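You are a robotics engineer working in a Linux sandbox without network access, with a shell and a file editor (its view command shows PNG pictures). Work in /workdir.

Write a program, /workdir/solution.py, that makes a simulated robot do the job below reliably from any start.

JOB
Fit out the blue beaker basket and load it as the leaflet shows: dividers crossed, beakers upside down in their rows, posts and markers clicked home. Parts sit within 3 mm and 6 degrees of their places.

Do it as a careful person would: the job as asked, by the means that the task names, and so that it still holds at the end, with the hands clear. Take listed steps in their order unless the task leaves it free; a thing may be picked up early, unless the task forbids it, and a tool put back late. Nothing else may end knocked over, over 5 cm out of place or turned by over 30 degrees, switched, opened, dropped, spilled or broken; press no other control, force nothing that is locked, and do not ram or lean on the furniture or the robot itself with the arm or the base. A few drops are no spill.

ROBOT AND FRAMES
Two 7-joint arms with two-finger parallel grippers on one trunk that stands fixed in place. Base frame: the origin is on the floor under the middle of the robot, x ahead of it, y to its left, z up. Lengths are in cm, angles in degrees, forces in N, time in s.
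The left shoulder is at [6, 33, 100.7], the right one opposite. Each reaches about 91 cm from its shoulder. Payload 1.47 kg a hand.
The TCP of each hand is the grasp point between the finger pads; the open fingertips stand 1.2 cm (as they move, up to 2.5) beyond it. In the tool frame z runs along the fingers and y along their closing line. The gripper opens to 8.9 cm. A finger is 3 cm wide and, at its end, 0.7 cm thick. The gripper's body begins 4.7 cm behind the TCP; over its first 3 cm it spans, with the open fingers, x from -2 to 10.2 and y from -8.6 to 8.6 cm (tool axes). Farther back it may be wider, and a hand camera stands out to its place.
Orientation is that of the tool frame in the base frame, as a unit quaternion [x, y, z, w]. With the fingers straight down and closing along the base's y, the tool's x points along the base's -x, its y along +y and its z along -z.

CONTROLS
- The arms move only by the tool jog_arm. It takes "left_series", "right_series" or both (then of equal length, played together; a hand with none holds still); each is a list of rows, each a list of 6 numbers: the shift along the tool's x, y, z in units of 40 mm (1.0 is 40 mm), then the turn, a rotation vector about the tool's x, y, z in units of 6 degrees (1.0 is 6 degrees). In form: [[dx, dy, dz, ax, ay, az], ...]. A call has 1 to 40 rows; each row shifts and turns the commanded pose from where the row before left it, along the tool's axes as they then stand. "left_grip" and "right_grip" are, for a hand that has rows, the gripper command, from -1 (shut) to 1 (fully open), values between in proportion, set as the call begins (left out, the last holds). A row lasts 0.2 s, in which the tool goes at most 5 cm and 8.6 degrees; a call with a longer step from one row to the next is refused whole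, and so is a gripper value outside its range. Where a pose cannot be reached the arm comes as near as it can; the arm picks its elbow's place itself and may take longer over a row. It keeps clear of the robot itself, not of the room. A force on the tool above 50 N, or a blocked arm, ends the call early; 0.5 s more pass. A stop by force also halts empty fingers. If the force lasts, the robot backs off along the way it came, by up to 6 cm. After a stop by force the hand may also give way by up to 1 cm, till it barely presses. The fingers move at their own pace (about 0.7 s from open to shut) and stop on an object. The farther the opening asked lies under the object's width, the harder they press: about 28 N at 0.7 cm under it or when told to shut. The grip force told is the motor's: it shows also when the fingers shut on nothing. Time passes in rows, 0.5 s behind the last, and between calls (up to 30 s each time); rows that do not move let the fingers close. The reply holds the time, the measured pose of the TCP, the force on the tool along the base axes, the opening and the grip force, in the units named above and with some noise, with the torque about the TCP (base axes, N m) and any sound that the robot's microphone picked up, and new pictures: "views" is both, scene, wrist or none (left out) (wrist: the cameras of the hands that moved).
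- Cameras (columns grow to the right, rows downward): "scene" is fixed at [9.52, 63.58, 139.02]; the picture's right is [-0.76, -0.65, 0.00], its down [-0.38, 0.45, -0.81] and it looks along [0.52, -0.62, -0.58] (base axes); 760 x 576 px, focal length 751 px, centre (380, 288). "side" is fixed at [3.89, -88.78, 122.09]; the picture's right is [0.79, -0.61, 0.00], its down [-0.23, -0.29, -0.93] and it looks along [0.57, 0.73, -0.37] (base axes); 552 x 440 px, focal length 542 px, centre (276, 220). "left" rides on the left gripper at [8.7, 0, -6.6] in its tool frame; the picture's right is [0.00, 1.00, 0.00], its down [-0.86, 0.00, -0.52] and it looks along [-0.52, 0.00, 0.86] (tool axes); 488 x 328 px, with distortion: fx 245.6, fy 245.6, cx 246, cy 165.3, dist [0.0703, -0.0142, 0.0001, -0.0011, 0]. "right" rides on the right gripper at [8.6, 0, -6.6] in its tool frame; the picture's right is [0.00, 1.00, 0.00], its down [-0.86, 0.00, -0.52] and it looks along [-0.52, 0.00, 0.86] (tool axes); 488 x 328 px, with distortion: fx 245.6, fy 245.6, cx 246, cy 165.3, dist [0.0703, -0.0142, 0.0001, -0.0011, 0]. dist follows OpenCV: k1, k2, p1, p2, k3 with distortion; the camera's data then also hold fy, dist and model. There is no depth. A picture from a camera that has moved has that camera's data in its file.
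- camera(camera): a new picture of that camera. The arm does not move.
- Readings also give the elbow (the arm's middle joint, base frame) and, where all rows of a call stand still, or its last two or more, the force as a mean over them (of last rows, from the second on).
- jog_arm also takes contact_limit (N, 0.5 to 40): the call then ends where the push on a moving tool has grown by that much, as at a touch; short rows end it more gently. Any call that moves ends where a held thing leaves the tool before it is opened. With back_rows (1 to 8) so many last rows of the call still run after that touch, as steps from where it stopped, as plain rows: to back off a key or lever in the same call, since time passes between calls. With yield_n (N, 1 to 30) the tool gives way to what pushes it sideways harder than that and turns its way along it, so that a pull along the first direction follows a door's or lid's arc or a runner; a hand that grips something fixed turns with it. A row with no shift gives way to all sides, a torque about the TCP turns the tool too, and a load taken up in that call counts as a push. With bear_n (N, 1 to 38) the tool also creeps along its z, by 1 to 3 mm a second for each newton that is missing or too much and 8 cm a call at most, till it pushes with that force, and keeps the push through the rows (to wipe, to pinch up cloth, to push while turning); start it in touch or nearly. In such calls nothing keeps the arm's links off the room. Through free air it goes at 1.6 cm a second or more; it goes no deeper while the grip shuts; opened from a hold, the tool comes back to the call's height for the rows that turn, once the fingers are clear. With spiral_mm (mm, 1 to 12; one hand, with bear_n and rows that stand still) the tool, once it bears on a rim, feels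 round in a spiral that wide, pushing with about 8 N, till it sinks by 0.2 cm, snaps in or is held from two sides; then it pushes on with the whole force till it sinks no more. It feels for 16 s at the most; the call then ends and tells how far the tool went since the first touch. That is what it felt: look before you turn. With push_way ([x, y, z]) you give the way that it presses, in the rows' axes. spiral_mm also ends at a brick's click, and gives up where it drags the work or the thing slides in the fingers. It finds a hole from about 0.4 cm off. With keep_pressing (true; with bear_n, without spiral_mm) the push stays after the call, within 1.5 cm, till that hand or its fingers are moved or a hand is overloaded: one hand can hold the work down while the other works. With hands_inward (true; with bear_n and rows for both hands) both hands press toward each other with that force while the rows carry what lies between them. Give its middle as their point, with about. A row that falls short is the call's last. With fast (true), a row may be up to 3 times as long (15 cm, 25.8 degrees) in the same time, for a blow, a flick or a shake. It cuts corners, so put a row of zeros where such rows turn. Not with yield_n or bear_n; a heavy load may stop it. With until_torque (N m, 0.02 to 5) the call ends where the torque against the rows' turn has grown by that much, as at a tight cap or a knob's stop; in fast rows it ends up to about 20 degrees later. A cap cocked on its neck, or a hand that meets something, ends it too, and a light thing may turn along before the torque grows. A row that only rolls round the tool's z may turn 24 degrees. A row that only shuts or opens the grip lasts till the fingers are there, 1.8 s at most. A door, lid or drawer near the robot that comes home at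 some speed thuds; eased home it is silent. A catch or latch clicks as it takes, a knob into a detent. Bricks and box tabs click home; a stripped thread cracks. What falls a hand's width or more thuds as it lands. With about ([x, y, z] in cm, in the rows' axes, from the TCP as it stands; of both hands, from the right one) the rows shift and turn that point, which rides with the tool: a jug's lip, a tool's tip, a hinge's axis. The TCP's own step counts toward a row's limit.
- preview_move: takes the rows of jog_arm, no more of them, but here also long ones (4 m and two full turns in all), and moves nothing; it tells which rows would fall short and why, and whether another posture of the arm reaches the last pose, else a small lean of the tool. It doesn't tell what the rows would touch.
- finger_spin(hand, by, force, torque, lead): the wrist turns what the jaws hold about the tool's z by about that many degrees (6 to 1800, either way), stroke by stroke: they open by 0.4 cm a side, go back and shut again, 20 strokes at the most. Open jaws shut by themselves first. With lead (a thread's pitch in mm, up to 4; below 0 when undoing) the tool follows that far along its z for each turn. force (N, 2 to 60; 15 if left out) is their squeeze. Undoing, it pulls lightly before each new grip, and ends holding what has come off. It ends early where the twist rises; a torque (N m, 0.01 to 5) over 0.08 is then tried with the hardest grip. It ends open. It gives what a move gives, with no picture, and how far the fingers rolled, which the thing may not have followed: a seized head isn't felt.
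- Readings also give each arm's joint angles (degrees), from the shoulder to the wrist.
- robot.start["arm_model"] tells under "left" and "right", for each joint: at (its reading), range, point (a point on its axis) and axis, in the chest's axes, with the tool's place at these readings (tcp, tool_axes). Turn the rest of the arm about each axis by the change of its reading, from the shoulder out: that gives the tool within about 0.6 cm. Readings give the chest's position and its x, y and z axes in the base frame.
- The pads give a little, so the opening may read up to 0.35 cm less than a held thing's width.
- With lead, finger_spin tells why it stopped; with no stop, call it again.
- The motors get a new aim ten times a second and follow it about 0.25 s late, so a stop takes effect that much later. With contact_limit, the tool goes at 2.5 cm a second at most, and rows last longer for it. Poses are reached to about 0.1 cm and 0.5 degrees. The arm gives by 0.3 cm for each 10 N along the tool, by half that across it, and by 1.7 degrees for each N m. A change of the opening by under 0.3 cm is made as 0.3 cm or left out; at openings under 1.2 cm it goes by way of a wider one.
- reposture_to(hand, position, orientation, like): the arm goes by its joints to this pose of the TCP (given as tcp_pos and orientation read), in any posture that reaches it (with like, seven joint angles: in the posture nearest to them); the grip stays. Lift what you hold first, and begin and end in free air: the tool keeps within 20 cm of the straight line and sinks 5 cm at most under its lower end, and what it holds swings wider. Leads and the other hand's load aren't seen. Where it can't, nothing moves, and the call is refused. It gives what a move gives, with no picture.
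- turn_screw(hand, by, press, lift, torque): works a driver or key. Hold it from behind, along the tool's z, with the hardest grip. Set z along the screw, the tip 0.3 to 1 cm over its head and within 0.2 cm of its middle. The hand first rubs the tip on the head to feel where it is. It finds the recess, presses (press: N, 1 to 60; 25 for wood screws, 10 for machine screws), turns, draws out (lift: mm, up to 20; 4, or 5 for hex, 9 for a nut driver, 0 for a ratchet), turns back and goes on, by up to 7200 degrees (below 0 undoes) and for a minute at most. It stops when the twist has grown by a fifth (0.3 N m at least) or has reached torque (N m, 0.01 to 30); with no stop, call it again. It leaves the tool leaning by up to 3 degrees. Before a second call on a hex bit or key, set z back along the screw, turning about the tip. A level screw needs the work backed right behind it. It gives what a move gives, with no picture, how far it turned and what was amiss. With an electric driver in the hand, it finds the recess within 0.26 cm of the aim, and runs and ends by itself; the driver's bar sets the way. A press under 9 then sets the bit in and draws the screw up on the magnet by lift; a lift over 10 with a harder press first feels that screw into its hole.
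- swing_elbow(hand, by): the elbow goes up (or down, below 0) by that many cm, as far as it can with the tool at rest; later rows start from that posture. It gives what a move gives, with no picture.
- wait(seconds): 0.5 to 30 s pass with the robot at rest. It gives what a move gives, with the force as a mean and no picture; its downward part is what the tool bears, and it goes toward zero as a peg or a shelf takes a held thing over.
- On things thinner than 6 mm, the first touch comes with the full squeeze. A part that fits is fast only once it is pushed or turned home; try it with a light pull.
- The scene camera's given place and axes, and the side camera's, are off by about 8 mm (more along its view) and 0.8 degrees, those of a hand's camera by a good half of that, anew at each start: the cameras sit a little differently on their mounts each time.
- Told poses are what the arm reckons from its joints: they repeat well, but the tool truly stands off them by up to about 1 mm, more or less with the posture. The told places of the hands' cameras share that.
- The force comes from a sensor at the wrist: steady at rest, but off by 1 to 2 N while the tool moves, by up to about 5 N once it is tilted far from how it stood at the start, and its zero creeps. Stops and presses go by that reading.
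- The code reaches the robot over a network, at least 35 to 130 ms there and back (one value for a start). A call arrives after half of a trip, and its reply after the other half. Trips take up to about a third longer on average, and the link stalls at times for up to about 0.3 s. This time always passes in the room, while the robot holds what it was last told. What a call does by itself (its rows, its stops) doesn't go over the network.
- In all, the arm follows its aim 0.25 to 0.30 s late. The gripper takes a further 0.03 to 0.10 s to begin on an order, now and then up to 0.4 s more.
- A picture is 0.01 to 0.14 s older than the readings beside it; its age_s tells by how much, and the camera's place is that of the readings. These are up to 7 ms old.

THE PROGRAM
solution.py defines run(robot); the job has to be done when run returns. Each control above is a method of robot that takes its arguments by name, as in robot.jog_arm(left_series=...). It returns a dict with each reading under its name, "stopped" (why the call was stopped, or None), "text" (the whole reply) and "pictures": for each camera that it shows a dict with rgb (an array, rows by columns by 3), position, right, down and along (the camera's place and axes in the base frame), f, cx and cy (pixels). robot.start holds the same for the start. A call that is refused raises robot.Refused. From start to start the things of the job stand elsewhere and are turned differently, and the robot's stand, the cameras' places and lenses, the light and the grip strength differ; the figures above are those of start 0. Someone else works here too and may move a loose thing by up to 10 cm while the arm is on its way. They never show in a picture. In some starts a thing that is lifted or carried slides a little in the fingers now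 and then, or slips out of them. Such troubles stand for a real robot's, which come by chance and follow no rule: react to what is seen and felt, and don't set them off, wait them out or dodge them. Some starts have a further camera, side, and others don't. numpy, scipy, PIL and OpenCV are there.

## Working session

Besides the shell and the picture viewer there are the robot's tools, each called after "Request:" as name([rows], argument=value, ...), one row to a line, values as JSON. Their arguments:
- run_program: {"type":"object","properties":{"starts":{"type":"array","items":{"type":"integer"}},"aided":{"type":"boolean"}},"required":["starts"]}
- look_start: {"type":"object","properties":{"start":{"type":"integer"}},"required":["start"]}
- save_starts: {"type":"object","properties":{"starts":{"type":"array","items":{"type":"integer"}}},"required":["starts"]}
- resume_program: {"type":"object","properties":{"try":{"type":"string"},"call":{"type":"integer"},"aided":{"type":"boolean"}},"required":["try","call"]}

Start 0 reads:
clock: 0.0
left_tcp_pos: [41.81, 19.59, 106.27]
left_orientation: [0.001, 1.0, 0.0, -0.002]
left_ft_force: [0.0, 0.0, 0.0]
left_wrist_torque: [0.0, 0.0, 0.0]
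left_width: 8.88
left_grasp_force: 0.2
left_joint angles: [38.3, -19.4, -15.0, 119.9, -4.9, 79.0, -155.0]
left_elbow: [3.0, 37.1, 130.01]
right_tcp_pos: [36.57, -14.09, 108.97]
right_orientation: [0.0, 1.0, 0.001, 0.001]
right_ft_force: [0.0, 0.0, 0.0]
right_wrist_torque: [0.0, 0.0, 0.0]
right_width: 8.88
right_grasp_force: 0.0
right_joint angles: [59.1, -25.1, -21.2, 119.2, -8.9, 84.3, -139.4]
right_elbow: [3.48, -40.79, 129.3]
chest position: [-0.0, -0.0, 100.71]
chest axes: [[1.0, 0.0004, 0.0], [-0.0004, 1.0, 0.0], [0.0, 0.0, 1.0]]
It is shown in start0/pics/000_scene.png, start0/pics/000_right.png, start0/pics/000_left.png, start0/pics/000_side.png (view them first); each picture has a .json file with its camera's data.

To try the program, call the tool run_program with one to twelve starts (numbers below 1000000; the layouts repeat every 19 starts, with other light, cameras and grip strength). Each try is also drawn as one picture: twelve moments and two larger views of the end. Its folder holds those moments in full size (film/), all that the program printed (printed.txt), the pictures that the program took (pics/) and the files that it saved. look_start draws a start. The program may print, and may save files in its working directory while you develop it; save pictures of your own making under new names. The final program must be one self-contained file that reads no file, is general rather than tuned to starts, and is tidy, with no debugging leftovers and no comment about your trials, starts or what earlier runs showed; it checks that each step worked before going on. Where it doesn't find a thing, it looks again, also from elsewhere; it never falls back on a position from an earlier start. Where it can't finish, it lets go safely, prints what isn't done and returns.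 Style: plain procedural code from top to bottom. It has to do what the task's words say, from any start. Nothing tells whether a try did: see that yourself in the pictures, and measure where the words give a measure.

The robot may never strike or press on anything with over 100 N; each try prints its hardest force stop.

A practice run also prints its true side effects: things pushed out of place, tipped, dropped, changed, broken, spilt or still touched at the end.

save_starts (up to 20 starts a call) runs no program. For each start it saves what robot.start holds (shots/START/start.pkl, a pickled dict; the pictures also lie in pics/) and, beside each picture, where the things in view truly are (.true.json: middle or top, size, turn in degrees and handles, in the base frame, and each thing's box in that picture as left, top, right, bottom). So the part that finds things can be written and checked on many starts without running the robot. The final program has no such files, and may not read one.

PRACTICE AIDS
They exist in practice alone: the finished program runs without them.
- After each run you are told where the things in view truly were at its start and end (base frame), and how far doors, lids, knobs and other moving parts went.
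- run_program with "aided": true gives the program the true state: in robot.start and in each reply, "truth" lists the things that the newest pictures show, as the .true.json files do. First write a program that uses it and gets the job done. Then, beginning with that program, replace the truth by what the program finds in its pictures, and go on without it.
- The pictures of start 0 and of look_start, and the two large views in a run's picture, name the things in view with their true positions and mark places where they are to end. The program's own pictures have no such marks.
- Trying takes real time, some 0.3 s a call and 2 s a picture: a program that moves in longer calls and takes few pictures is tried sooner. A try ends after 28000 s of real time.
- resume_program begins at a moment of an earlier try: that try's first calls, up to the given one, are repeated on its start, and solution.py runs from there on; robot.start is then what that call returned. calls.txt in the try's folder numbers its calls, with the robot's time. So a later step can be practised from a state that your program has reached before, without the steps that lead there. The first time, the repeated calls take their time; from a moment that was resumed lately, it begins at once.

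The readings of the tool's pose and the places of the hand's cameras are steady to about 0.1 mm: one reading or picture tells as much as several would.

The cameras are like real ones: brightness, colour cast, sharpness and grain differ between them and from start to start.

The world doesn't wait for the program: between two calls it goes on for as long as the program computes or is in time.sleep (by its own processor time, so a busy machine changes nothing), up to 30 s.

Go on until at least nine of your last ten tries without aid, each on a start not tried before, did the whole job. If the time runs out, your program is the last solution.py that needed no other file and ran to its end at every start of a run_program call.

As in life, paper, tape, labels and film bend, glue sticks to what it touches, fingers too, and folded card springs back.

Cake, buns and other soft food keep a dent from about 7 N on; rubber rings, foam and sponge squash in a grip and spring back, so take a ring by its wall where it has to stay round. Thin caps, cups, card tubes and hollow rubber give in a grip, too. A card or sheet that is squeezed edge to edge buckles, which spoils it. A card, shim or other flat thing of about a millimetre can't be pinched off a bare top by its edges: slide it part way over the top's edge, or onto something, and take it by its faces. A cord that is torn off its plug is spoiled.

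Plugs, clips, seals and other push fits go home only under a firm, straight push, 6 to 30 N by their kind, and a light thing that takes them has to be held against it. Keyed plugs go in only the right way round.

```bash
cd /workdir; ls -laR . | head -50; nproc; free -g; python3 -c "import cv2, scipy, numpy; print(cv2.__version__, scipy.__version__, numpy.__version__)"; python3 --version
```

```text
.:
total 16
drwxr-xr-x  4 agent agent 4096 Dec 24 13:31 .
drwxr-xr-x 22 root  root  4096 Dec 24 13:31 ..
drwxr-xr-x  2 agent agent 4096 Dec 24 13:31 pics
drwxr-xr-x  3 agent agent 4096 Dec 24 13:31 start0

./pics:
total 8
drwxr-xr-x 2 agent agent 4096 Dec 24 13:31 .
drwxr-xr-x 4 agent agent 4096 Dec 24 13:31 ..

./start0:
total 12
drwxr-xr-x 3 agent agent 4096 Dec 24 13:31 .
drwxr-xr-x 4 agent agent 4096 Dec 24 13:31 ..
drwxr-xr-x 2 agent agent 4096 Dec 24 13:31 pics

./start0/pics:
total 1436
drwxr-xr-x 2 agent agent   4096 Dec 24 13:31 .
drwxr-xr-x 3 agent agent   4096 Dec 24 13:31 ..
-rw-r--r-- 1 agent agent    270 Jan  1  1970 000_left.json
-rw-r--r-- 1 agent agent 238011 Jan  1  1970 000_left.png
-rw-r--r-- 1 agent agent    273 Jan  1  1970 000_right.json
-rw-r--r-- 1 agent agent 240562 Jan  1  1970 000_right.png
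-rw-r--r-- 1 agent agent    194 Jan  1  1970 000_scene.json
-rw-r--r-- 1 agent agent 592820 Jan  1  1970 000_scene.png
-rw-r--r-- 1 agent agent    193 Jan  1  1970 000_side.json
-rw-r--r-- 1 agent agent 367117 Jan  1  1970 000_side.png
2
               total        used        free      shared  buff/cache   available
Mem:               3           0           3           0           0           3
Swap:              0           0           0
4.12.0 1.16.1 2.3.5
Python 3.13.15
```

View /workdir/start0/pics/000_scene.png

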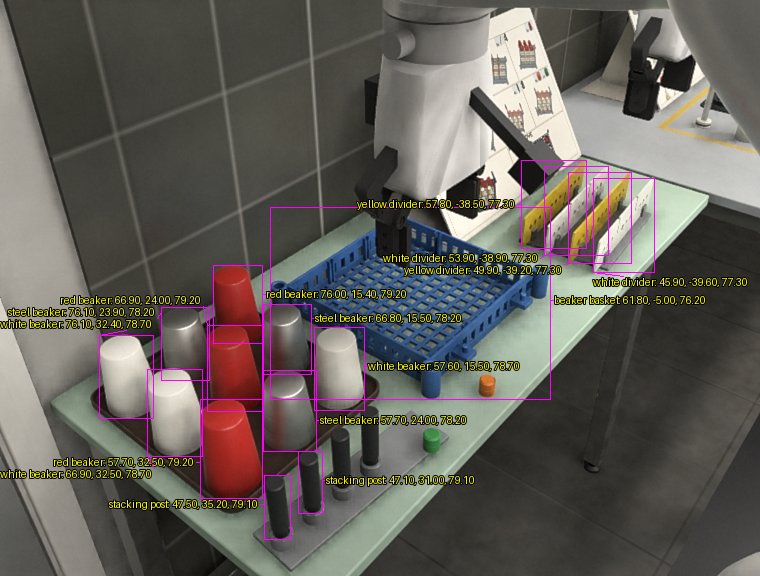

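View /workdir/start0/pics/000_right.png

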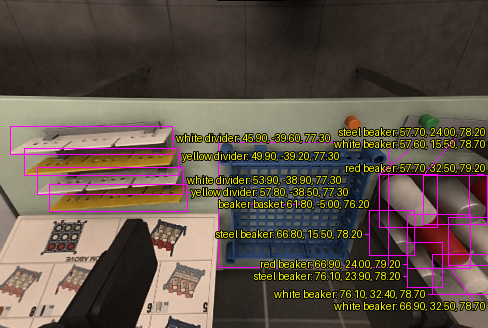

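View /workdir/start0/pics/000_left.png

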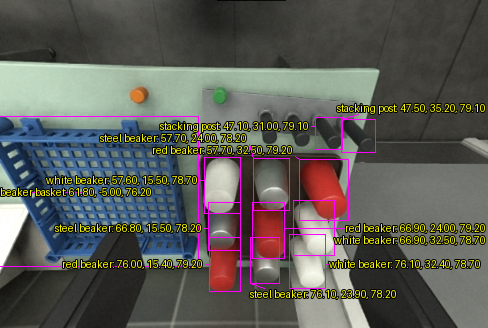

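View /workdir/start0/pics/000_side.png

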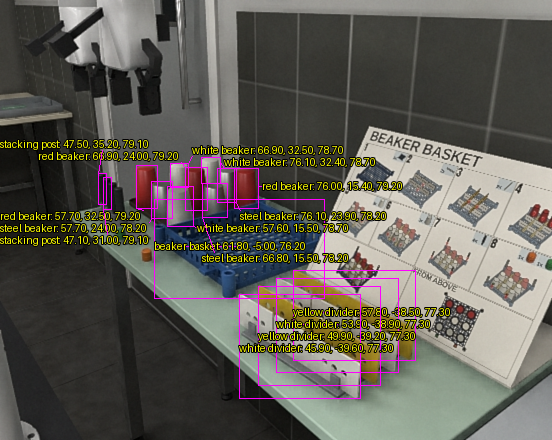

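Request:
save_starts(starts=[0,1,2,3,4,5,6,7,8,9,10,11,12,13,14,15,16,17,18])

```text
shots/0: start.pkl, pics/000_scene.true.json, pics/000_right.true.json, pics/000_left.true.json, pics/000_side.true.json
shots/1: start.pkl, pics/000_scene.true.json, pics/000_right.true.json, pics/000_left.true.json, pics/000_side.true.json
shots/2: start.pkl, pics/000_scene.true.json, pics/000_right.true.json, pics/000_left.true.json, pics/000_side.true.json
shots/3: start.pkl, pics/000_scene.true.json, pics/000_right.true.json, pics/000_left.true.json, pics/000_side.true.json
shots/4: start.pkl, pics/000_scene.true.json, pics/000_right.true.json, pics/000_left.true.json, pics/000_side.true.json
shots/5: start.pkl, pics/000_scene.true.json, pics/000_right.true.json, pics/000_left.true.json, pics/000_side.true.json
shots/6: start.pkl, pics/000_scene.true.json, pics/000_right.true.json, pics/000_left.true.json, pics/000_side.true.json
shots/7: start.pkl, pics/000_scene.true.json, pics/000_right.true.json, pics/000_left.true.json, pics/000_side.true.json
shots/8: start.pkl, pics/000_scene.true.json, pics/000_right.true.json, pics/000_left.true.json, pics/000_side.true.json
shots/9: start.pkl, pics/000_scene.true.json, pics/000_right.true.json, pics/000_left.true.json, pics/000_side.true.json
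shots/10: start.pkl, pics/000_scene.true.json, pics/000_right.true.json, pics/000_left.true.json, pics/000_side.true.json
shots/11: start.pkl, pics/000_scene.true.json, pics/000_right.true.json, pics/000_left.true.json, pics/000_side.true.json
shots/12: start.pkl, pics/000_scene.true.json, pics/000_right.true.json, pics/000_left.true.json, pics/000_side.true.json
shots/13: start.pkl, pics/000_scene.true.json, pics/000_right.true.json, pics/000_left.true.json, pics/000_side.true.json
shots/14: start.pkl, pics/000_scene.true.json, pics/000_right.true.json, pics/000_left.true.json, pics/000_side.true.json
shots/15: start.pkl, pics/000_scene.true.json, pics/000_right.true.json, pics/000_left.true.json, pics/000_side.true.json
shots/16: start.pkl, pics/000_scene.true.json, pics/000_right.true.json, pics/000_left.true.json, pics/000_side.true.json
shots/17: start.pkl, pics/000_scene.true.json, pics/000_right.true.json, pics/000_left.true.json, pics/000_side.true.json
shots/18: start.pkl, pics/000_scene.true.json, pics/000_right.true.json, pics/000_left.true.json, pics/000_side.true.json
```

```bash
cd /workdir; cat start0/pics/*.json; ls -R shots | head -40
```

```text
{"position": [33.2, 19.6, 112.94], "right": [0.0025, 1.0, -0.002], "down": [0.8572, -0.0011, 0.5149], "along": [0.5149, -0.003, -0.8572], "f": 245.6, "cx": 246.0, "cy": 165.3, "fy": 245.6, "dist": [0.0703, -0.0142, 0.0001, -0.0011, 0], "model": "radial", "age_s": 0.077}{"position": [27.96, -14.1, 115.54], "right": [0.0012, 1.0, 0.0003], "down": [0.8549, -0.0012, 0.5189], "along": [0.5189, -0.0005, -0.8549], "f": 245.6, "cx": 246.0, "cy": 165.3, "fy": 245.6, "dist": [0.0703, -0.0142, 0.0001, -0.0011, 0], "model": "radial", "age_s": 0.098}{"position": [9.52, 63.58, 139.02], "right": [-0.764, -0.6452, 0.0], "down":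 [-0.3764, 0.4458, -0.8121], "along": [0.524, -0.6205, -0.5835], "f": 750.6, "cx": 380.0, "cy": 288.0, "age_s": 0.084}{"position": [3.89, -88.78, 122.09], "right": [0.79, -0.6131, 0.0], "down": [-0.228, -0.2938, -0.9283], "along": [0.5692, 0.7333, -0.3719], "f": 542.4, "cx": 276.0, "cy": 220.0, "age_s": 0.076}shots:
0
1
10
11
12
13
14
15
16
17
18
2
3
4
5
6
7
8
9

shots/0:
pics
start.pkl

shots/0/pics:
000_left.json
000_left.png
000_left.true.json
000_right.json
000_right.png
000_right.true.json
000_scene.json
000_scene.png
000_scene.true.json
000_side.json
000_side.png
000_side.true.json

shots/1:
```

```bash
cd /workdir; cat shots/0/pics/000_scene.true.json; echo; python3 -c "
import pickle
s=pickle.load(open('shots/0/start.pkl','rb'))
for k,v in s.items():
    if k=='pictures':
        for c,p in v.items(): print(c,{a:(b if a!='rgb' else b.shape) for a,b in p.items()})
    else: print(k,':',v)
"
```

```text
{"time_s": 0.0, "things": [{"name": "beaker basket", "centre": [61.8, -5.0, 76.2], "size": [28.7, 29.4, 4.5], "yaw": -90.0, "tilt": 0, "foot_top_z": [74.0, 78.5], "box": [270, 207, 550, 399]}, {"name": "yellow divider", "centre": [57.8, -38.5, 77.3], "size": [24.1, 0.3, 5.4], "yaw": -85.0, "tilt": 0, "foot_top_z": [74.6, 80.0], "box": [521, 160, 586, 248]}, {"name": "white divider", "centre": [53.9, -38.9, 77.3], "size": [24.1, 0.3, 5.4], "yaw": -85.0, "tilt": 0, "foot_top_z": [74.6, 80.0], "box": [544, 166, 608, 255]}, {"name": "yellow divider", "centre": [49.9, -39.2, 77.3], "size": [24.1, 0.3, 5.4], "yaw": -85.0, "tilt": 0, "foot_top_z": [74.6, 80.0], "box": [568, 172, 631, 263]}, {"name": "white divider", "centre": [45.9, -39.6, 77.3], "size": [24.1, 0.3, 5.4], "yaw": -85.0, "tilt": 0, "foot_top_z": [74.6, 80.0], "box": [593, 178, 654, 272]}, {"name": "red beaker",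 "centre": [66.9, 24.0, 79.2], "size": [6.2, 5.9, 9.5], "yaw": 90.0, "tilt": 180, "foot_top_z": [74.4, 83.9], "box": [207, 325, 262, 411]}, {"name": "red beaker", "centre": [57.7, 32.5, 79.2], "size": [6.2, 5.9, 9.5], "yaw": 90.0, "tilt": 180, "foot_top_z": [74.4, 83.9], "box": [200, 399, 262, 498]}, {"name": "red beaker", "centre": [76.0, 15.4, 79.2], "size": [6.2, 5.9, 9.5], "yaw": 90.0, "tilt": 180, "foot_top_z": [74.4, 83.9], "box": [213, 265, 262, 343]}, {"name": "white beaker", "centre": [57.6, 15.5, 78.7], "size": [6.2, 5.9, 8.5], "yaw": 90.0, "tilt": 180, "foot_top_z": [74.4, 82.9], "box": [314, 327, 364, 410]}, {"name": "white beaker", "centre": [76.1, 32.4, 78.7], "size": [6.2, 5.9, 8.5], "yaw": 90.0, "tilt": 180, "foot_top_z": [74.4, 82.9], "box": [99, 335, 153, 418]}, {"name": "white beaker", "centre": [66.9, 32.5, 78.7], "size": [6.2, 5.9, 8.5], "yaw": 90.0, "tilt": 180, "foot_top_z": [74.4, 82.9], "box": [147, 369, 202, 456]}, {"name": "steel beaker", "centre": [76.1, 23.9, 78.2], "size": [6.2, 5.9, 7.6], "yaw": 90.0, "tilt": 180, "foot_top_z": [74.4, 82.0], "box": [161, 307, 209, 380]}, {"name": "steel beaker", "centre": [66.8, 15.5, 78.2], "size": [6.2, 5.9, 7.6], "yaw": 90.0, "tilt": 180, "foot_top_z": [74.4, 82.0], "box": [263, 304, 311, 374]}, {"name": "steel beaker", "centre": [57.7, 24.0, 78.2], "size": [6.2, 5.9, 7.6], "yaw": 90.0, "tilt": 180, "foot_top_z": [74.4, 82.0], "box": [263, 370, 316, 451]}, {"name": "stacking post", "centre": [47.5, 35.2, 79.1], "size": [1.9, 1.9, 9.0], "yaw": 85.0, "tilt": 0, "foot_top_z": [74.6, 83.6], "box": [264, 475, 290, 539]}, {"name": "stacking post", "centre": [47.1, 31.0, 79.1], "size": [1.9, 1.9, 9.0], "yaw": 85.0, "tilt": 0, "foot_top_z": [74.6, 83.6], "box": [298, 451, 322, 513]}]}
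stopped : None
text : clock: 0.0
left_tcp_pos: [41.81, 19.59, 106.27]
left_orientation: [0.001, 1.0, 0.0, -0.002]
left_ft_force: [0.0, 0.0, 0.0]
left_wrist_torque: [0.0, 0.0, 0.0]
left_width: 8.88
left_grasp_force: 0.2
left_joint angles: [38.3, -19.4, -15.0, 119.9, -4.9, 79.0, -155.0]
left_elbow: [3.0, 37.1, 130.01]
right_tcp_pos: [36.57, -14.09, 108.97]
right_orientation: [0.0, 1.0, 0.001, 0.001]
right_ft_force: [0.0, 0.0, 0.0]
right_wrist_torque: [0.0, 0.0, 0.0]
right_width: 8.88
right_grasp_force: 0.0
right_joint angles: [59.1, -25.1, -21.2, 119.2, -8.9, 84.3, -139.4]
right_elbow: [3.48, -40.79, 129.3]
chest position: [-0.0, -0.0, 100.71]
chest axes: [[1.0, 0.0004, 0.0], [-0.0004, 1.0, 0.0], [0.0, 0.0, 1.0]]
clock : 0.0
left_tcp_pos : [41.81, 19.59, 106.27]
left_orientation : [0.001, 1.0, 0.0, -0.002]
left_ft_force : [0.0, 0.0, 0.0]
left_wrist_torque : [0.0, 0.0, 0.0]
left_width : 8.88
left_grasp_force : 0.2
left_joint angles : [38.3, -19.4, -15.0, 119.9, -4.9, 79.0, -155.0]
left_elbow : [3.0, 37.1, 130.01]
right_tcp_pos : [36.57, -14.09, 108.97]
right_orientation : [0.0, 1.0, 0.001, 0.001]
right_ft_force : [0.0, 0.0, 0.0]
right_wrist_torque : [0.0, 0.0, 0.0]
right_width : 8.88
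right_grasp_force : 0.0
right_joint angles : [59.1, -25.1, -21.2, 119.2, -8.9, 84.3, -139.4]
right_elbow : [3.48, -40.79, 129.3]
chest position : [-0.0, -0.0, 100.71]
chest axes : [[1.0, 0.0004, 0.0], [-0.0004, 1.0, 0.0], [0.0, 0.0, 1.0]]
scene {'position': array([  9.52,  63.58, 139.02]), 'right': array([-0.764 , -0.6452,  0.    ]), 'down': array([-0.3764,  0.4458, -0.8121]), 'along': array([ 0.524 , -0.6205, -0.5835]), 'f': 750.6, 'cx': 380.0, 'cy': 288.0, 'age_s': 0.084, 'rgb': (576, 760, 3)}
right {'position': array([ 27.96, -14.1 , 115.54]), 'right': array([1.2e-03, 1.0e+00, 3.0e-04]), 'down': array([ 0.8549, -0.0012,  0.5189]), 'along': array([ 5.189e-01, -5.000e-04, -8.549e-01]), 'f': 245.6, 'cx': 246.0, 'cy': 165.3, 'fy': 245.6, 'dist': array([ 0.0703, -0.0142,  0.0001, -0.0011,  0.    ]), 'model': 'radial', 'age_s': 0.098, 'rgb': (328, 488, 3)}
left {'position': array([ 33.2 ,  19.6 , 112.94]), 'right': array([ 0.0025,  1.    , -0.002 ]), 'down': array([ 0.8572, -0.0011,  0.5149]), 'along': array([ 0.5149, -0.003 , -0.8572]), 'f': 245.6, 'cx': 246.0, 'cy': 165.3, 'fy': 245.6, 'dist': array([ 0.0703, -0.0142,  0.0001, -0.0011,  0.    ]), 'model': 'radial', 'age_s': 0.077, 'rgb': (328, 488, 3)}
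side {'position': array([  3.89, -88.78, 122.09]), 'right': array([ 0.79  , -0.6131,  0.    ]), 'down': array([-0.228 , -0.2938, -0.9283]), 'along': array([ 0.5692,  0.7333, -0.3719]), 'f': 542.4, 'cx': 276.0, 'cy': 220.0, 'age_s': 0.076, 'rgb': (440, 552, 3)}
arm_model : {'left': {'at': [38.33, -19.37, -14.97, 119.93, -4.9, 79.01, -154.99], 'range': [[-175.0, 175.0], [-116.0, 118.0], [-175.0, 175.0], [-3.0, 181.0], [-175.0, 175.0], [-95.0, 178.0], [-175.0, 175.0]], 'point': [[6.0, 33.0, 0.0], [6.0, 33.0, 0.0], [-1.62, 39.03, 27.64], [2.97, 37.12, 29.32], [35.03, 22.83, 30.29], [35.03, 22.83, 30.29], [41.88, 19.59, 20.57]], 'axis': [[0.0, 0.0, -1.0], [0.6202, 0.7844, 0.0], [0.2602, -0.2057, -0.9434], [0.408, 0.909, -0.0857], [-0.8882, 0.4169, 0.193], [0.4245, 0.9054, -0.0019], [0.003, 0.0007, 1.0]], 'slides': [False, False, False, False, False, False, False], 'tcp': [41.84, 19.58, 5.59], 'tool_axes': [[-1.0, 0.0019, 0.003], [0.0019, 1.0, -0.0007], [-0.003, -0.0007, -1.0]]}, 'right': {'at': [59.1, -25.12, -21.23, 119.23, -8.87, 84.31, -139.38], 'range': [[-175.0, 175.0], [-116.0, 118.0], [-175.0, 175.0], [-3.0, 181.0], [-175.0, 175.0], [-95.0, 178.0], [-175.0, 175.0]], 'point': [[6.0, -33.0, 0.0], [6.0, -33.0, 0.0], [-0.39, -43.67, 26.53], [3.52, -40.85, 28.61], [30.75, -19.1, 32.91], [30.75, -19.1, 32.91], [36.54, -14.13, 23.23]], 'axis': [[0.0, 0.0, 1.0], [-0.8581, 0.5135, 0.0], [-0.218, -0.3643, 0.9054], [-0.6315, 0.76, 0.1537], [0.7558, 0.6476, -0.0968], [-0.6506, 0.7594, 0.0003], [0.0017, 0.0017, -1.0]], 'slides': [False, False, False, False, False, False, False], 'tcp': [36.56, -14.11, 8.25], 'tool_axes': [[-1.0, 0.0006, -0.0017], [0.0006, 1.0, 0.0018], [0.0017, 0.0017, -1.0]]}}
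```

```bash
cd /workdir; mkdir -p v; python3 -c "
import cv2
im=cv2.imread('shots/0/pics/000_side.png')
cv2.imwrite('v/a.png',cv2.resize(im[110:400,290:552],None,fx=4,fy=4,interpolation=cv2.INTER_CUBIC))
im=cv2.imread('shots/0/pics/000_scene.png')
cv2.imwrite('v/b.png',cv2.resize(im,None,fx=2,fy=2,interpolation=cv2.INTER_CUBIC))
"
```

```text
(no output)
```

View /workdir/v/a.png

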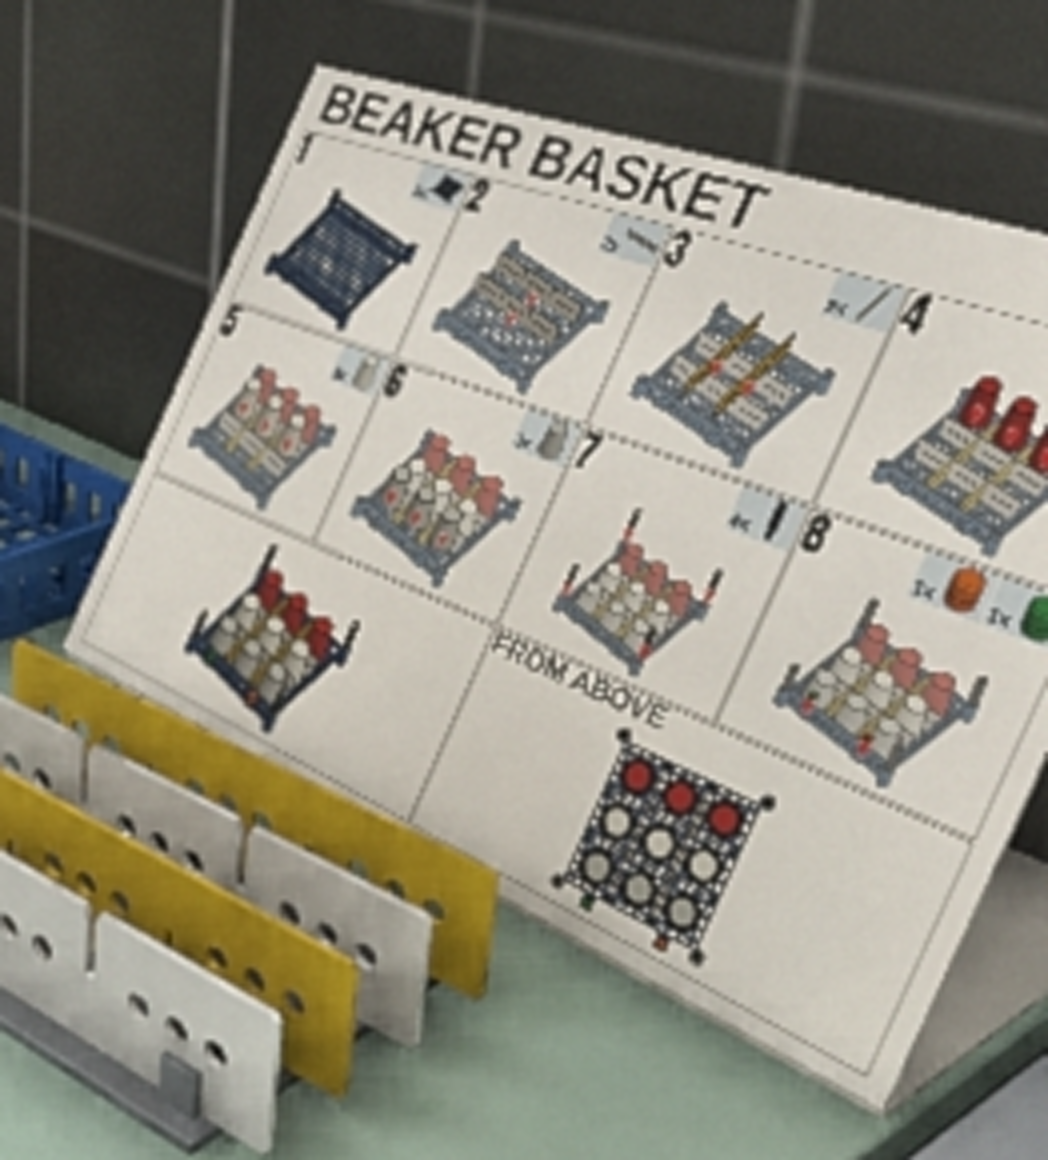

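View /workdir/v/b.png

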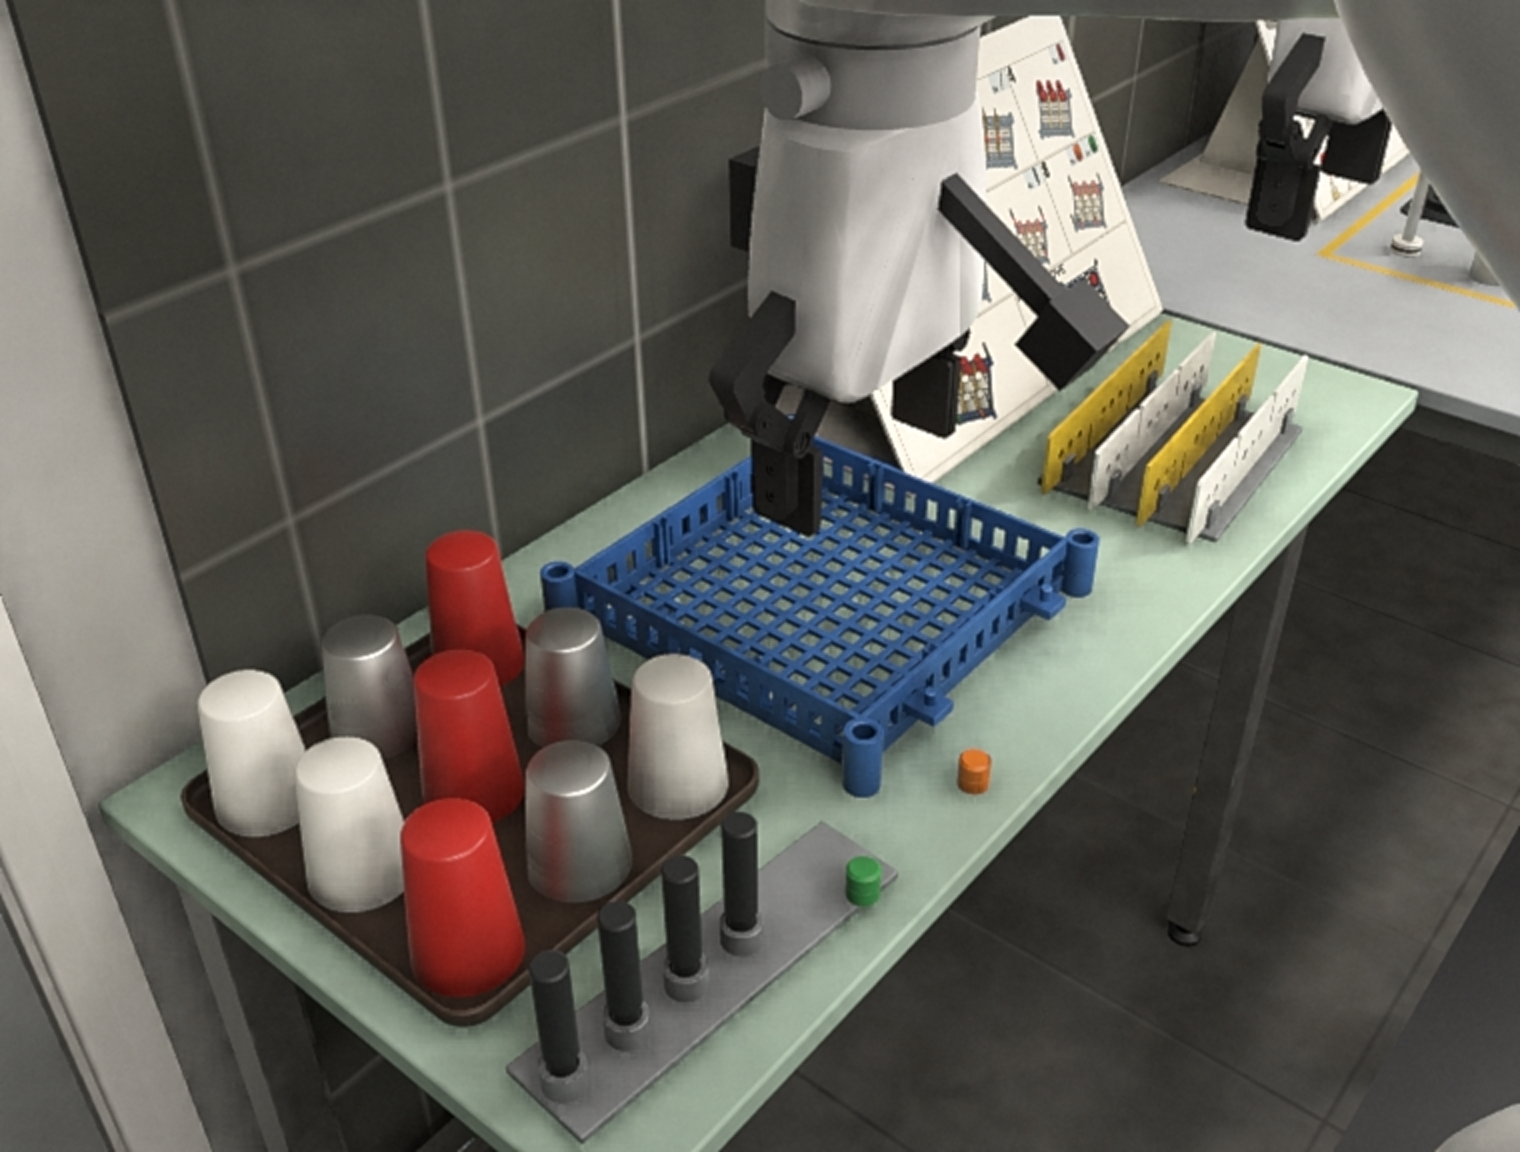

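```bash
cd /workdir; python3 -c "
import cv2, numpy as np, os
for name,rng in (('m1',range(0,6)),('m2',range(6,12)),('m3',range(12,19))):
    ims=[]
    for i in rng:
        im=cv2.imread(f'shots/{i}/pics/000_scene.png')
        im=cv2.resize(im,(633,480),interpolation=cv2.INTER_AREA)
        cv2.putText(im,str(i),(10,30),0,1,(0,255,255),2)
        ims.append(im)
    while len(ims)%3: ims.append(np.zeros_like(ims[0]))
    cv2.imwrite(f'v/{name}.png',np.vstack([np.hstack(ims[k:k+3]) for k in range(0,len(ims),3)]))
"
python3 -c "
import json,glob
for i in range(19):
    d={}
    for f in glob.glob(f'shots/{i}/pics/*.true.json'):
        for t in json.load(open(f))['things']:
            d[(t['name'],tuple(t['centre']))]=t
    print('---',i)
    for k,t in sorted(d.items()):
        if 'beaker' in t['name'] and 'basket' not in t['name']: continue
        print('  ',t['name'],t['centre'],t['size'],t['yaw'],t['foot_top_z'])
" | head -150
```

```text
--- 0
   beaker basket [61.8, -5.0, 76.2] [28.7, 29.4, 4.5] -90.0 [74.0, 78.5]
   stacking post [47.1, 31.0, 79.1] [1.9, 1.9, 9.0] 85.0 [74.6, 83.6]
   stacking post [47.5, 35.2, 79.1] [1.9, 1.9, 9.0] 85.0 [74.6, 83.6]
   white divider [45.9, -39.6, 77.3] [24.1, 0.3, 5.4] -85.0 [74.6, 80.0]
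   white divider [53.9, -38.9, 77.3] [24.1, 0.3, 5.4] -85.0 [74.6, 80.0]
   yellow divider [49.9, -39.2, 77.3] [24.1, 0.3, 5.4] -85.0 [74.6, 80.0]
   yellow divider [57.8, -38.5, 77.3] [24.1, 0.3, 5.4] -85.0 [74.6, 80.0]
--- 1
   beaker basket [56.8, 0.0, 76.2] [28.7, 29.4, 4.5] -90.0 [74.0, 78.5]
   stacking post [42.7, 35.3, 79.1] [1.9, 1.9, 9.0] 90.0 [74.6, 83.6]
   stacking post [42.7, 39.5, 79.1] [1.9, 1.9, 9.0] 90.0 [74.6, 83.6]
   white divider [41.2, -36.6, 77.3] [24.1, 0.3, 5.4] -75.0 [74.6, 80.0]
   white divider [48.9, -34.5, 77.3] [24.1, 0.3, 5.4] -75.0 [74.6, 80.0]
   yellow divider [45.1, -35.5, 77.3] [24.1, 0.3, 5.4] -75.0 [74.6, 80.0]
   yellow divider [52.8, -33.5, 77.3] [24.1, 0.3, 5.4] -75.0 [74.6, 80.0]
--- 2
   beaker basket [56.8, 5.0, 76.2] [28.7, 29.4, 4.5] -90.0 [74.0, 78.5]
   stacking post [44.0, 45.0, 79.1] [1.9, 1.9, 9.0] 91.0 [74.6, 83.6]
   stacking post [44.1, 40.8, 79.1] [1.9, 1.9, 9.0] 91.0 [74.6, 83.6]
   white divider [44.2, -31.9, 77.3] [24.1, 0.3, 5.4] -90.0 [74.6, 80.0]
   white divider [52.2, -31.9, 77.3] [24.1, 0.3, 5.4] -90.0 [74.6, 80.0]
   yellow divider [48.2, -31.9, 77.3] [24.1, 0.3, 5.4] -90.0 [74.6, 80.0]
   yellow divider [56.2, -31.9, 77.3] [24.1, 0.3, 5.4] -90.0 [74.6, 80.0]
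--- 3
   beaker basket [51.8, 5.0, 76.2] [28.7, 29.4, 4.5] -90.0 [74.0, 78.5]
   stacking post [38.8, 40.4, 79.1] [1.9, 1.9, 9.0] 87.0 [74.6, 83.6]
   stacking post [39.0, 44.6, 79.1] [1.9, 1.9, 9.0] 87.0 [74.6, 83.6]
   white divider [35.5, -26.9, 77.3] [24.1, 0.3, 5.4] -81.0 [74.6, 80.0]
   white divider [43.4, -25.7, 77.3] [24.1, 0.3, 5.4] -81.0 [74.6, 80.0]
   yellow divider [39.4, -26.3, 77.3] [24.1, 0.3, 5.4] -81.0 [74.6, 80.0]
   yellow divider [47.3, -25.1, 77.3] [24.1, 0.3, 5.4] -81.0 [74.6, 80.0]
--- 4
   beaker basket [51.8, 5.0, 76.2] [28.7, 29.4, 4.5] -90.0 [74.0, 78.5]
   stacking post [37.7, 40.3, 79.1] [1.9, 1.9, 9.0] 90.0 [74.6, 83.6]
   stacking post [37.7, 44.5, 79.1] [1.9, 1.9, 9.0] 90.0 [74.6, 83.6]
   white divider [35.1, -27.0, 77.3] [24.1, 0.3, 5.4] -89.0 [74.6, 80.0]
   white divider [43.1, -26.9, 77.3] [24.1, 0.3, 5.4] -89.0 [74.6, 80.0]
   yellow divider [39.1, -27.0, 77.3] [24.1, 0.3, 5.4] -89.0 [74.6, 80.0]
   yellow divider [47.1, -26.9, 77.3] [24.1, 0.3, 5.4] -89.0 [74.6, 80.0]
--- 5
   beaker basket [55.3, -9.6, 76.2] [28.7, 29.4, 4.5] -89.0 [74.0, 78.5]
   stacking post [43.3, 25.3, 79.1] [1.9, 1.9, 9.0] 88.0 [74.6, 83.6]
   stacking post [43.4, 29.5, 79.1] [1.9, 1.9, 9.0] 88.0 [74.6, 83.6]
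   white divider [42.1, -47.1, 77.3] [24.1, 0.3, 5.4] -75.0 [74.6, 80.0]
   white divider [49.8, -45.1, 77.3] [24.1, 0.3, 5.4] -75.0 [74.6, 80.0]
   yellow divider [46.0, -46.1, 77.3] [24.1, 0.3, 5.4] -75.0 [74.6, 80.0]
   yellow divider [53.7, -44.1, 77.3] [24.1, 0.3, 5.4] -75.0 [74.6, 80.0]
--- 6
   beaker basket [53.0, 0.9, 76.2] [28.7, 29.4, 4.5] -90.0 [74.0, 78.5]
   stacking post [38.0, 36.4, 79.1] [1.9, 1.9, 9.0] 85.0 [74.6, 83.6]
   stacking post [38.4, 40.6, 79.1] [1.9, 1.9, 9.0] 85.0 [74.6, 83.6]
   white divider [38.2, -37.7, 77.3] [24.1, 0.3, 5.4] -86.0 [74.6, 80.0]
   white divider [46.2, -37.0, 77.3] [24.1, 0.3, 5.4] -86.0 [74.6, 80.0]
   yellow divider [42.2, -37.3, 77.3] [24.1, 0.3, 5.4] -86.0 [74.6, 80.0]
   yellow divider [50.2, -36.7, 77.3] [24.1, 0.3, 5.4] -86.0 [74.6, 80.0]
--- 7
   beaker basket [61.8, 5.0, 76.2] [28.7, 29.4, 4.5] -90.0 [74.0, 78.5]
   stacking post [48.8, 39.4, 79.1] [1.9, 1.9, 9.0] 89.0 [74.6, 83.6]
   stacking post [48.8, 43.6, 79.1] [1.9, 1.9, 9.0] 89.0 [74.6, 83.6]
   white divider [47.0, -31.3, 77.3] [24.1, 0.3, 5.4] -89.0 [74.6, 80.0]
   white divider [55.0, -31.1, 77.3] [24.1, 0.3, 5.4] -89.0 [74.6, 80.0]
   yellow divider [51.0, -31.2, 77.3] [24.1, 0.3, 5.4] -89.0 [74.6, 80.0]
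   yellow divider [59.0, -31.0, 77.3] [24.1, 0.3, 5.4] -89.0 [74.6, 80.0]
--- 8
   beaker basket [51.8, 5.0, 76.2] [28.7, 29.4, 4.5] -90.0 [74.0, 78.5]
   stacking post [37.5, 40.7, 79.1] [1.9, 1.9, 9.0] 88.0 [74.6, 83.6]
   stacking post [37.7, 44.9, 79.1] [1.9, 1.9, 9.0] 88.0 [74.6, 83.6]
   white divider [37.0, -24.1, 77.3] [24.1, 0.3, 5.4] -88.0 [74.6, 80.0]
   white divider [45.0, -23.9, 77.3] [24.1, 0.3, 5.4] -88.0 [74.6, 80.0]
   yellow divider [41.0, -24.0, 77.3] [24.1, 0.3, 5.4] -88.0 [74.6, 80.0]
   yellow divider [49.0, -23.8, 77.3] [24.1, 0.3, 5.4] -88.0 [74.6, 80.0]
--- 9
   beaker basket [51.8, 10.0, 76.2] [28.7, 29.4, 4.5] -90.0 [74.0, 78.5]
   stacking post [37.7, 45.3, 79.1] [1.9, 1.9, 9.0] 90.0 [74.6, 83.6]
   stacking post [37.7, 49.5, 79.1] [1.9, 1.9, 9.0] 90.0 [74.6, 83.6]
   white divider [36.4, -20.8, 77.3] [24.1, 0.3, 5.4] -105.0 [74.6, 80.0]
   white divider [44.1, -22.9, 77.3] [24.1, 0.3, 5.4] -105.0 [74.6, 80.0]
   yellow divider [40.3, -21.9, 77.3] [24.1, 0.3, 5.4] -105.0 [74.6, 80.0]
   yellow divider [48.0, -23.9, 77.3] [24.1, 0.3, 5.4] -105.0 [74.6, 80.0]
--- 10
   beaker basket [61.8, 10.0, 76.2] [28.7, 29.4, 4.5] -90.0 [74.0, 78.5]
   stacking post [48.3, 45.9, 79.1] [1.9, 1.9, 9.0] 89.0 [74.6, 83.6]
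   stacking post [48.4, 50.1, 79.1] [1.9, 1.9, 9.0] 89.0 [74.6, 83.6]
   white divider [45.4, -21.2, 77.3] [24.1, 0.3, 5.4] -82.0 [74.6, 80.0]
   white divider [53.3, -20.0, 77.3] [24.1, 0.3, 5.4] -82.0 [74.6, 80.0]
   yellow divider [49.3, -20.6, 77.3] [24.1, 0.3, 5.4] -82.0 [74.6, 80.0]
   yellow divider [57.3, -19.5, 77.3] [24.1, 0.3, 5.4] -82.0 [74.6, 80.0]
--- 11
   beaker basket [66.8, 0.0, 76.2] [28.7, 29.4, 4.5] -90.0 [74.0, 78.5]
   stacking post [52.7, 35.3, 79.1] [1.9, 1.9, 9.0] 90.0 [74.6, 83.6]
   stacking post [52.7, 39.5, 79.1] [1.9, 1.9, 9.0] 90.0 [74.6, 83.6]
   white divider [51.5, -36.2, 77.3] [24.1, 0.3, 5.4] -98.0 [74.6, 80.0]
   white divider [59.4, -37.3, 77.3] [24.1, 0.3, 5.4] -98.0 [74.6, 80.0]
   yellow divider [55.5, -36.7, 77.3] [24.1, 0.3, 5.4] -98.0 [74.6, 80.0]
   yellow divider [63.4, -37.9, 77.3] [24.1, 0.3, 5.4] -98.0 [74.6, 80.0]
--- 12
   beaker basket [61.8, -5.0, 76.2] [28.7, 29.4, 4.5] -90.0 [74.0, 78.5]
   stacking post [47.7, 34.4, 79.1] [1.9, 1.9, 9.0] 94.0 [74.6, 83.6]
   stacking post [48.0, 30.2, 79.1] [1.9, 1.9, 9.0] 94.0 [74.6, 83.6]
   white divider [46.8, -40.2, 77.3] [24.1, 0.3, 5.4] -74.0 [74.6, 80.0]
   white divider [54.5, -37.9, 77.3] [24.1, 0.3, 5.4] -74.0 [74.6, 80.0]
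   yellow divider [50.7, -39.1, 77.3] [24.1, 0.3, 5.4] -74.0 [74.6, 80.0]
   yellow divider [58.4, -36.8, 77.3] [24.1, 0.3, 5.4] -74.0 [74.6, 80.0]
--- 13
   beaker basket [51.8, 10.0, 76.2] [28.7, 29.4, 4.5] -90.0 [74.0, 78.5]
   stacking post [35.4, 50.3, 79.1] [1.9, 1.9, 9.0] 99.0 [74.6, 83.6]
   stacking post [36.0, 46.1, 79.1] [1.9, 1.9, 9.0] 99.0 [74.6, 83.6]
   white divider [38.2, -23.6, 77.3] [24.1, 0.3, 5.4] -96.0 [74.6, 80.0]
   white divider [46.1, -24.3, 77.3] [24.1, 0.3, 5.4] -96.0 [74.6, 80.0]
   yellow divider [42.1, -24.0, 77.3] [24.1, 0.3, 5.4] -96.0 [74.6, 80.0]
   yellow divider [50.1, -24.7, 77.3] [24.1, 0.3, 5.4] -96.0 [74.6, 80.0]
--- 14
   beaker basket [56.8, 0.0, 76.2] [28.7, 29.4, 4.5] -90.0 [74.0, 78.5]
   stacking post [42.7, 35.3, 79.1] [1.9, 1.9, 9.0] 90.0 [74.6, 83.6]
   stacking post [42.7, 39.5, 79.1] [1.9, 1.9, 9.0] 90.0 [74.6, 83.6]
   white divider [40.2, -37.3, 77.3] [24.1, 0.3, 5.4] -79.0 [74.6, 80.0]
   white divider [48.1, -35.9, 77.3] [24.1, 0.3, 5.4] -79.0 [74.6, 80.0]
   yellow divider [44.2, -36.6, 77.3] [24.1, 0.3, 5.4] -79.0 [74.6, 80.0]
   yellow divider [52.0, -35.1, 77.3] [24.1, 0.3, 5.4] -79.0 [74.6, 80.0]
--- 15
   beaker basket [51.8, 5.0, 76.2] [28.7, 29.4, 4.5] -90.0 [74.0, 78.5]
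   stacking post [37.4, 40.5, 79.1] [1.9, 1.9, 9.0] 89.0 [74.6, 83.6]
   stacking post [37.5, 44.7, 79.1] [1.9, 1.9, 9.0] 89.0 [74.6, 83.6]
   white divider [36.9, -27.5, 77.3] [24.1, 0.3, 5.4] -105.0 [74.6, 80.0]
   white divider [44.7, -29.5, 77.3] [24.1, 0.3, 5.4] -105.0 [74.6, 80.0]
   yellow divider [40.8, -28.5, 77.3] [24.1, 0.3, 5.4] -105.0 [74.6, 80.0]
   yellow divider [48.5, -30.5, 77.3] [24.1, 0.3, 5.4] -105.0 [74.6, 80.0]
--- 16
   beaker basket [51.8, -10.0, 76.2] [28.7, 29.4, 4.5] -90.0 [74.0, 78.5]
   stacking post [37.7, 25.3, 79.1] [1.9, 1.9, 9.0] 90.0 [74.6, 83.6]
   stacking post [37.7, 29.5, 79.1] [1.9, 1.9, 9.0] 90.0 [74.6, 83.6]
   white divider [37.2, -43.7, 77.3] [24.1, 0.3, 5.4] -107.0 [74.6, 80.0]
   white divider [44.8, -46.0, 77.3] [24.1, 0.3, 5.4] -107.0 [74.6, 80.0]
   yellow divider [41.0, -44.8, 77.3] [24.1, 0.3, 5.4] -107.0 [74.6, 80.0]
   yellow divider [48.6, -47.2, 77.3] [24.1, 0.3, 5.4] -107.0 [74.6, 80.0]
--- 17
   beaker basket [61.8, -5.0, 76.2] [28.7, 29.4, 4.5] -90.0 [74.0, 78.5]
   stacking post [47.7, 30.3, 79.1] [1.9, 1.9, 9.0] 90.0 [74.6, 83.6]
   stacking post [47.7, 34.5, 79.1] [1.9, 1.9, 9.0] 90.0 [74.6, 83.6]
   white divider [47.2, -40.9, 77.3] [24.1, 0.3, 5.4] -90.0 [74.6, 80.0]
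   white divider [55.2, -40.9, 77.3] [24.1, 0.3, 5.4] -90.0 [74.6, 80.0]
   yellow divider [51.2, -40.9, 77.3] [24.1, 0.3, 5.4] -90.0 [74.6, 80.0]
   yellow divider [59.2, -40.9, 77.3] [24.1, 0.3, 5.4] -90.0 [74.6, 80.0]
--- 18
   beaker basket [40.8, -4.2, 76.2] [28.7, 29.4, 4.5] -90.0 [74.0, 78.5]
   stacking post [27.7, 30.3, 79.1] [1.9, 1.9, 9.0] 90.0 [74.6, 83.6]
   stacking post [27.7, 34.5, 79.1] [1.9, 1.9, 9.0] 90.0 [74.6, 83.6]
   white divider [28.8, -40.7, 77.3] [24.1, 0.3, 5.4] -84.0 [74.6, 80.0]
   white divider [36.8, -39.9, 77.3] [24.1, 0.3, 5.4] -84.0 [74.6, 80.0]
```

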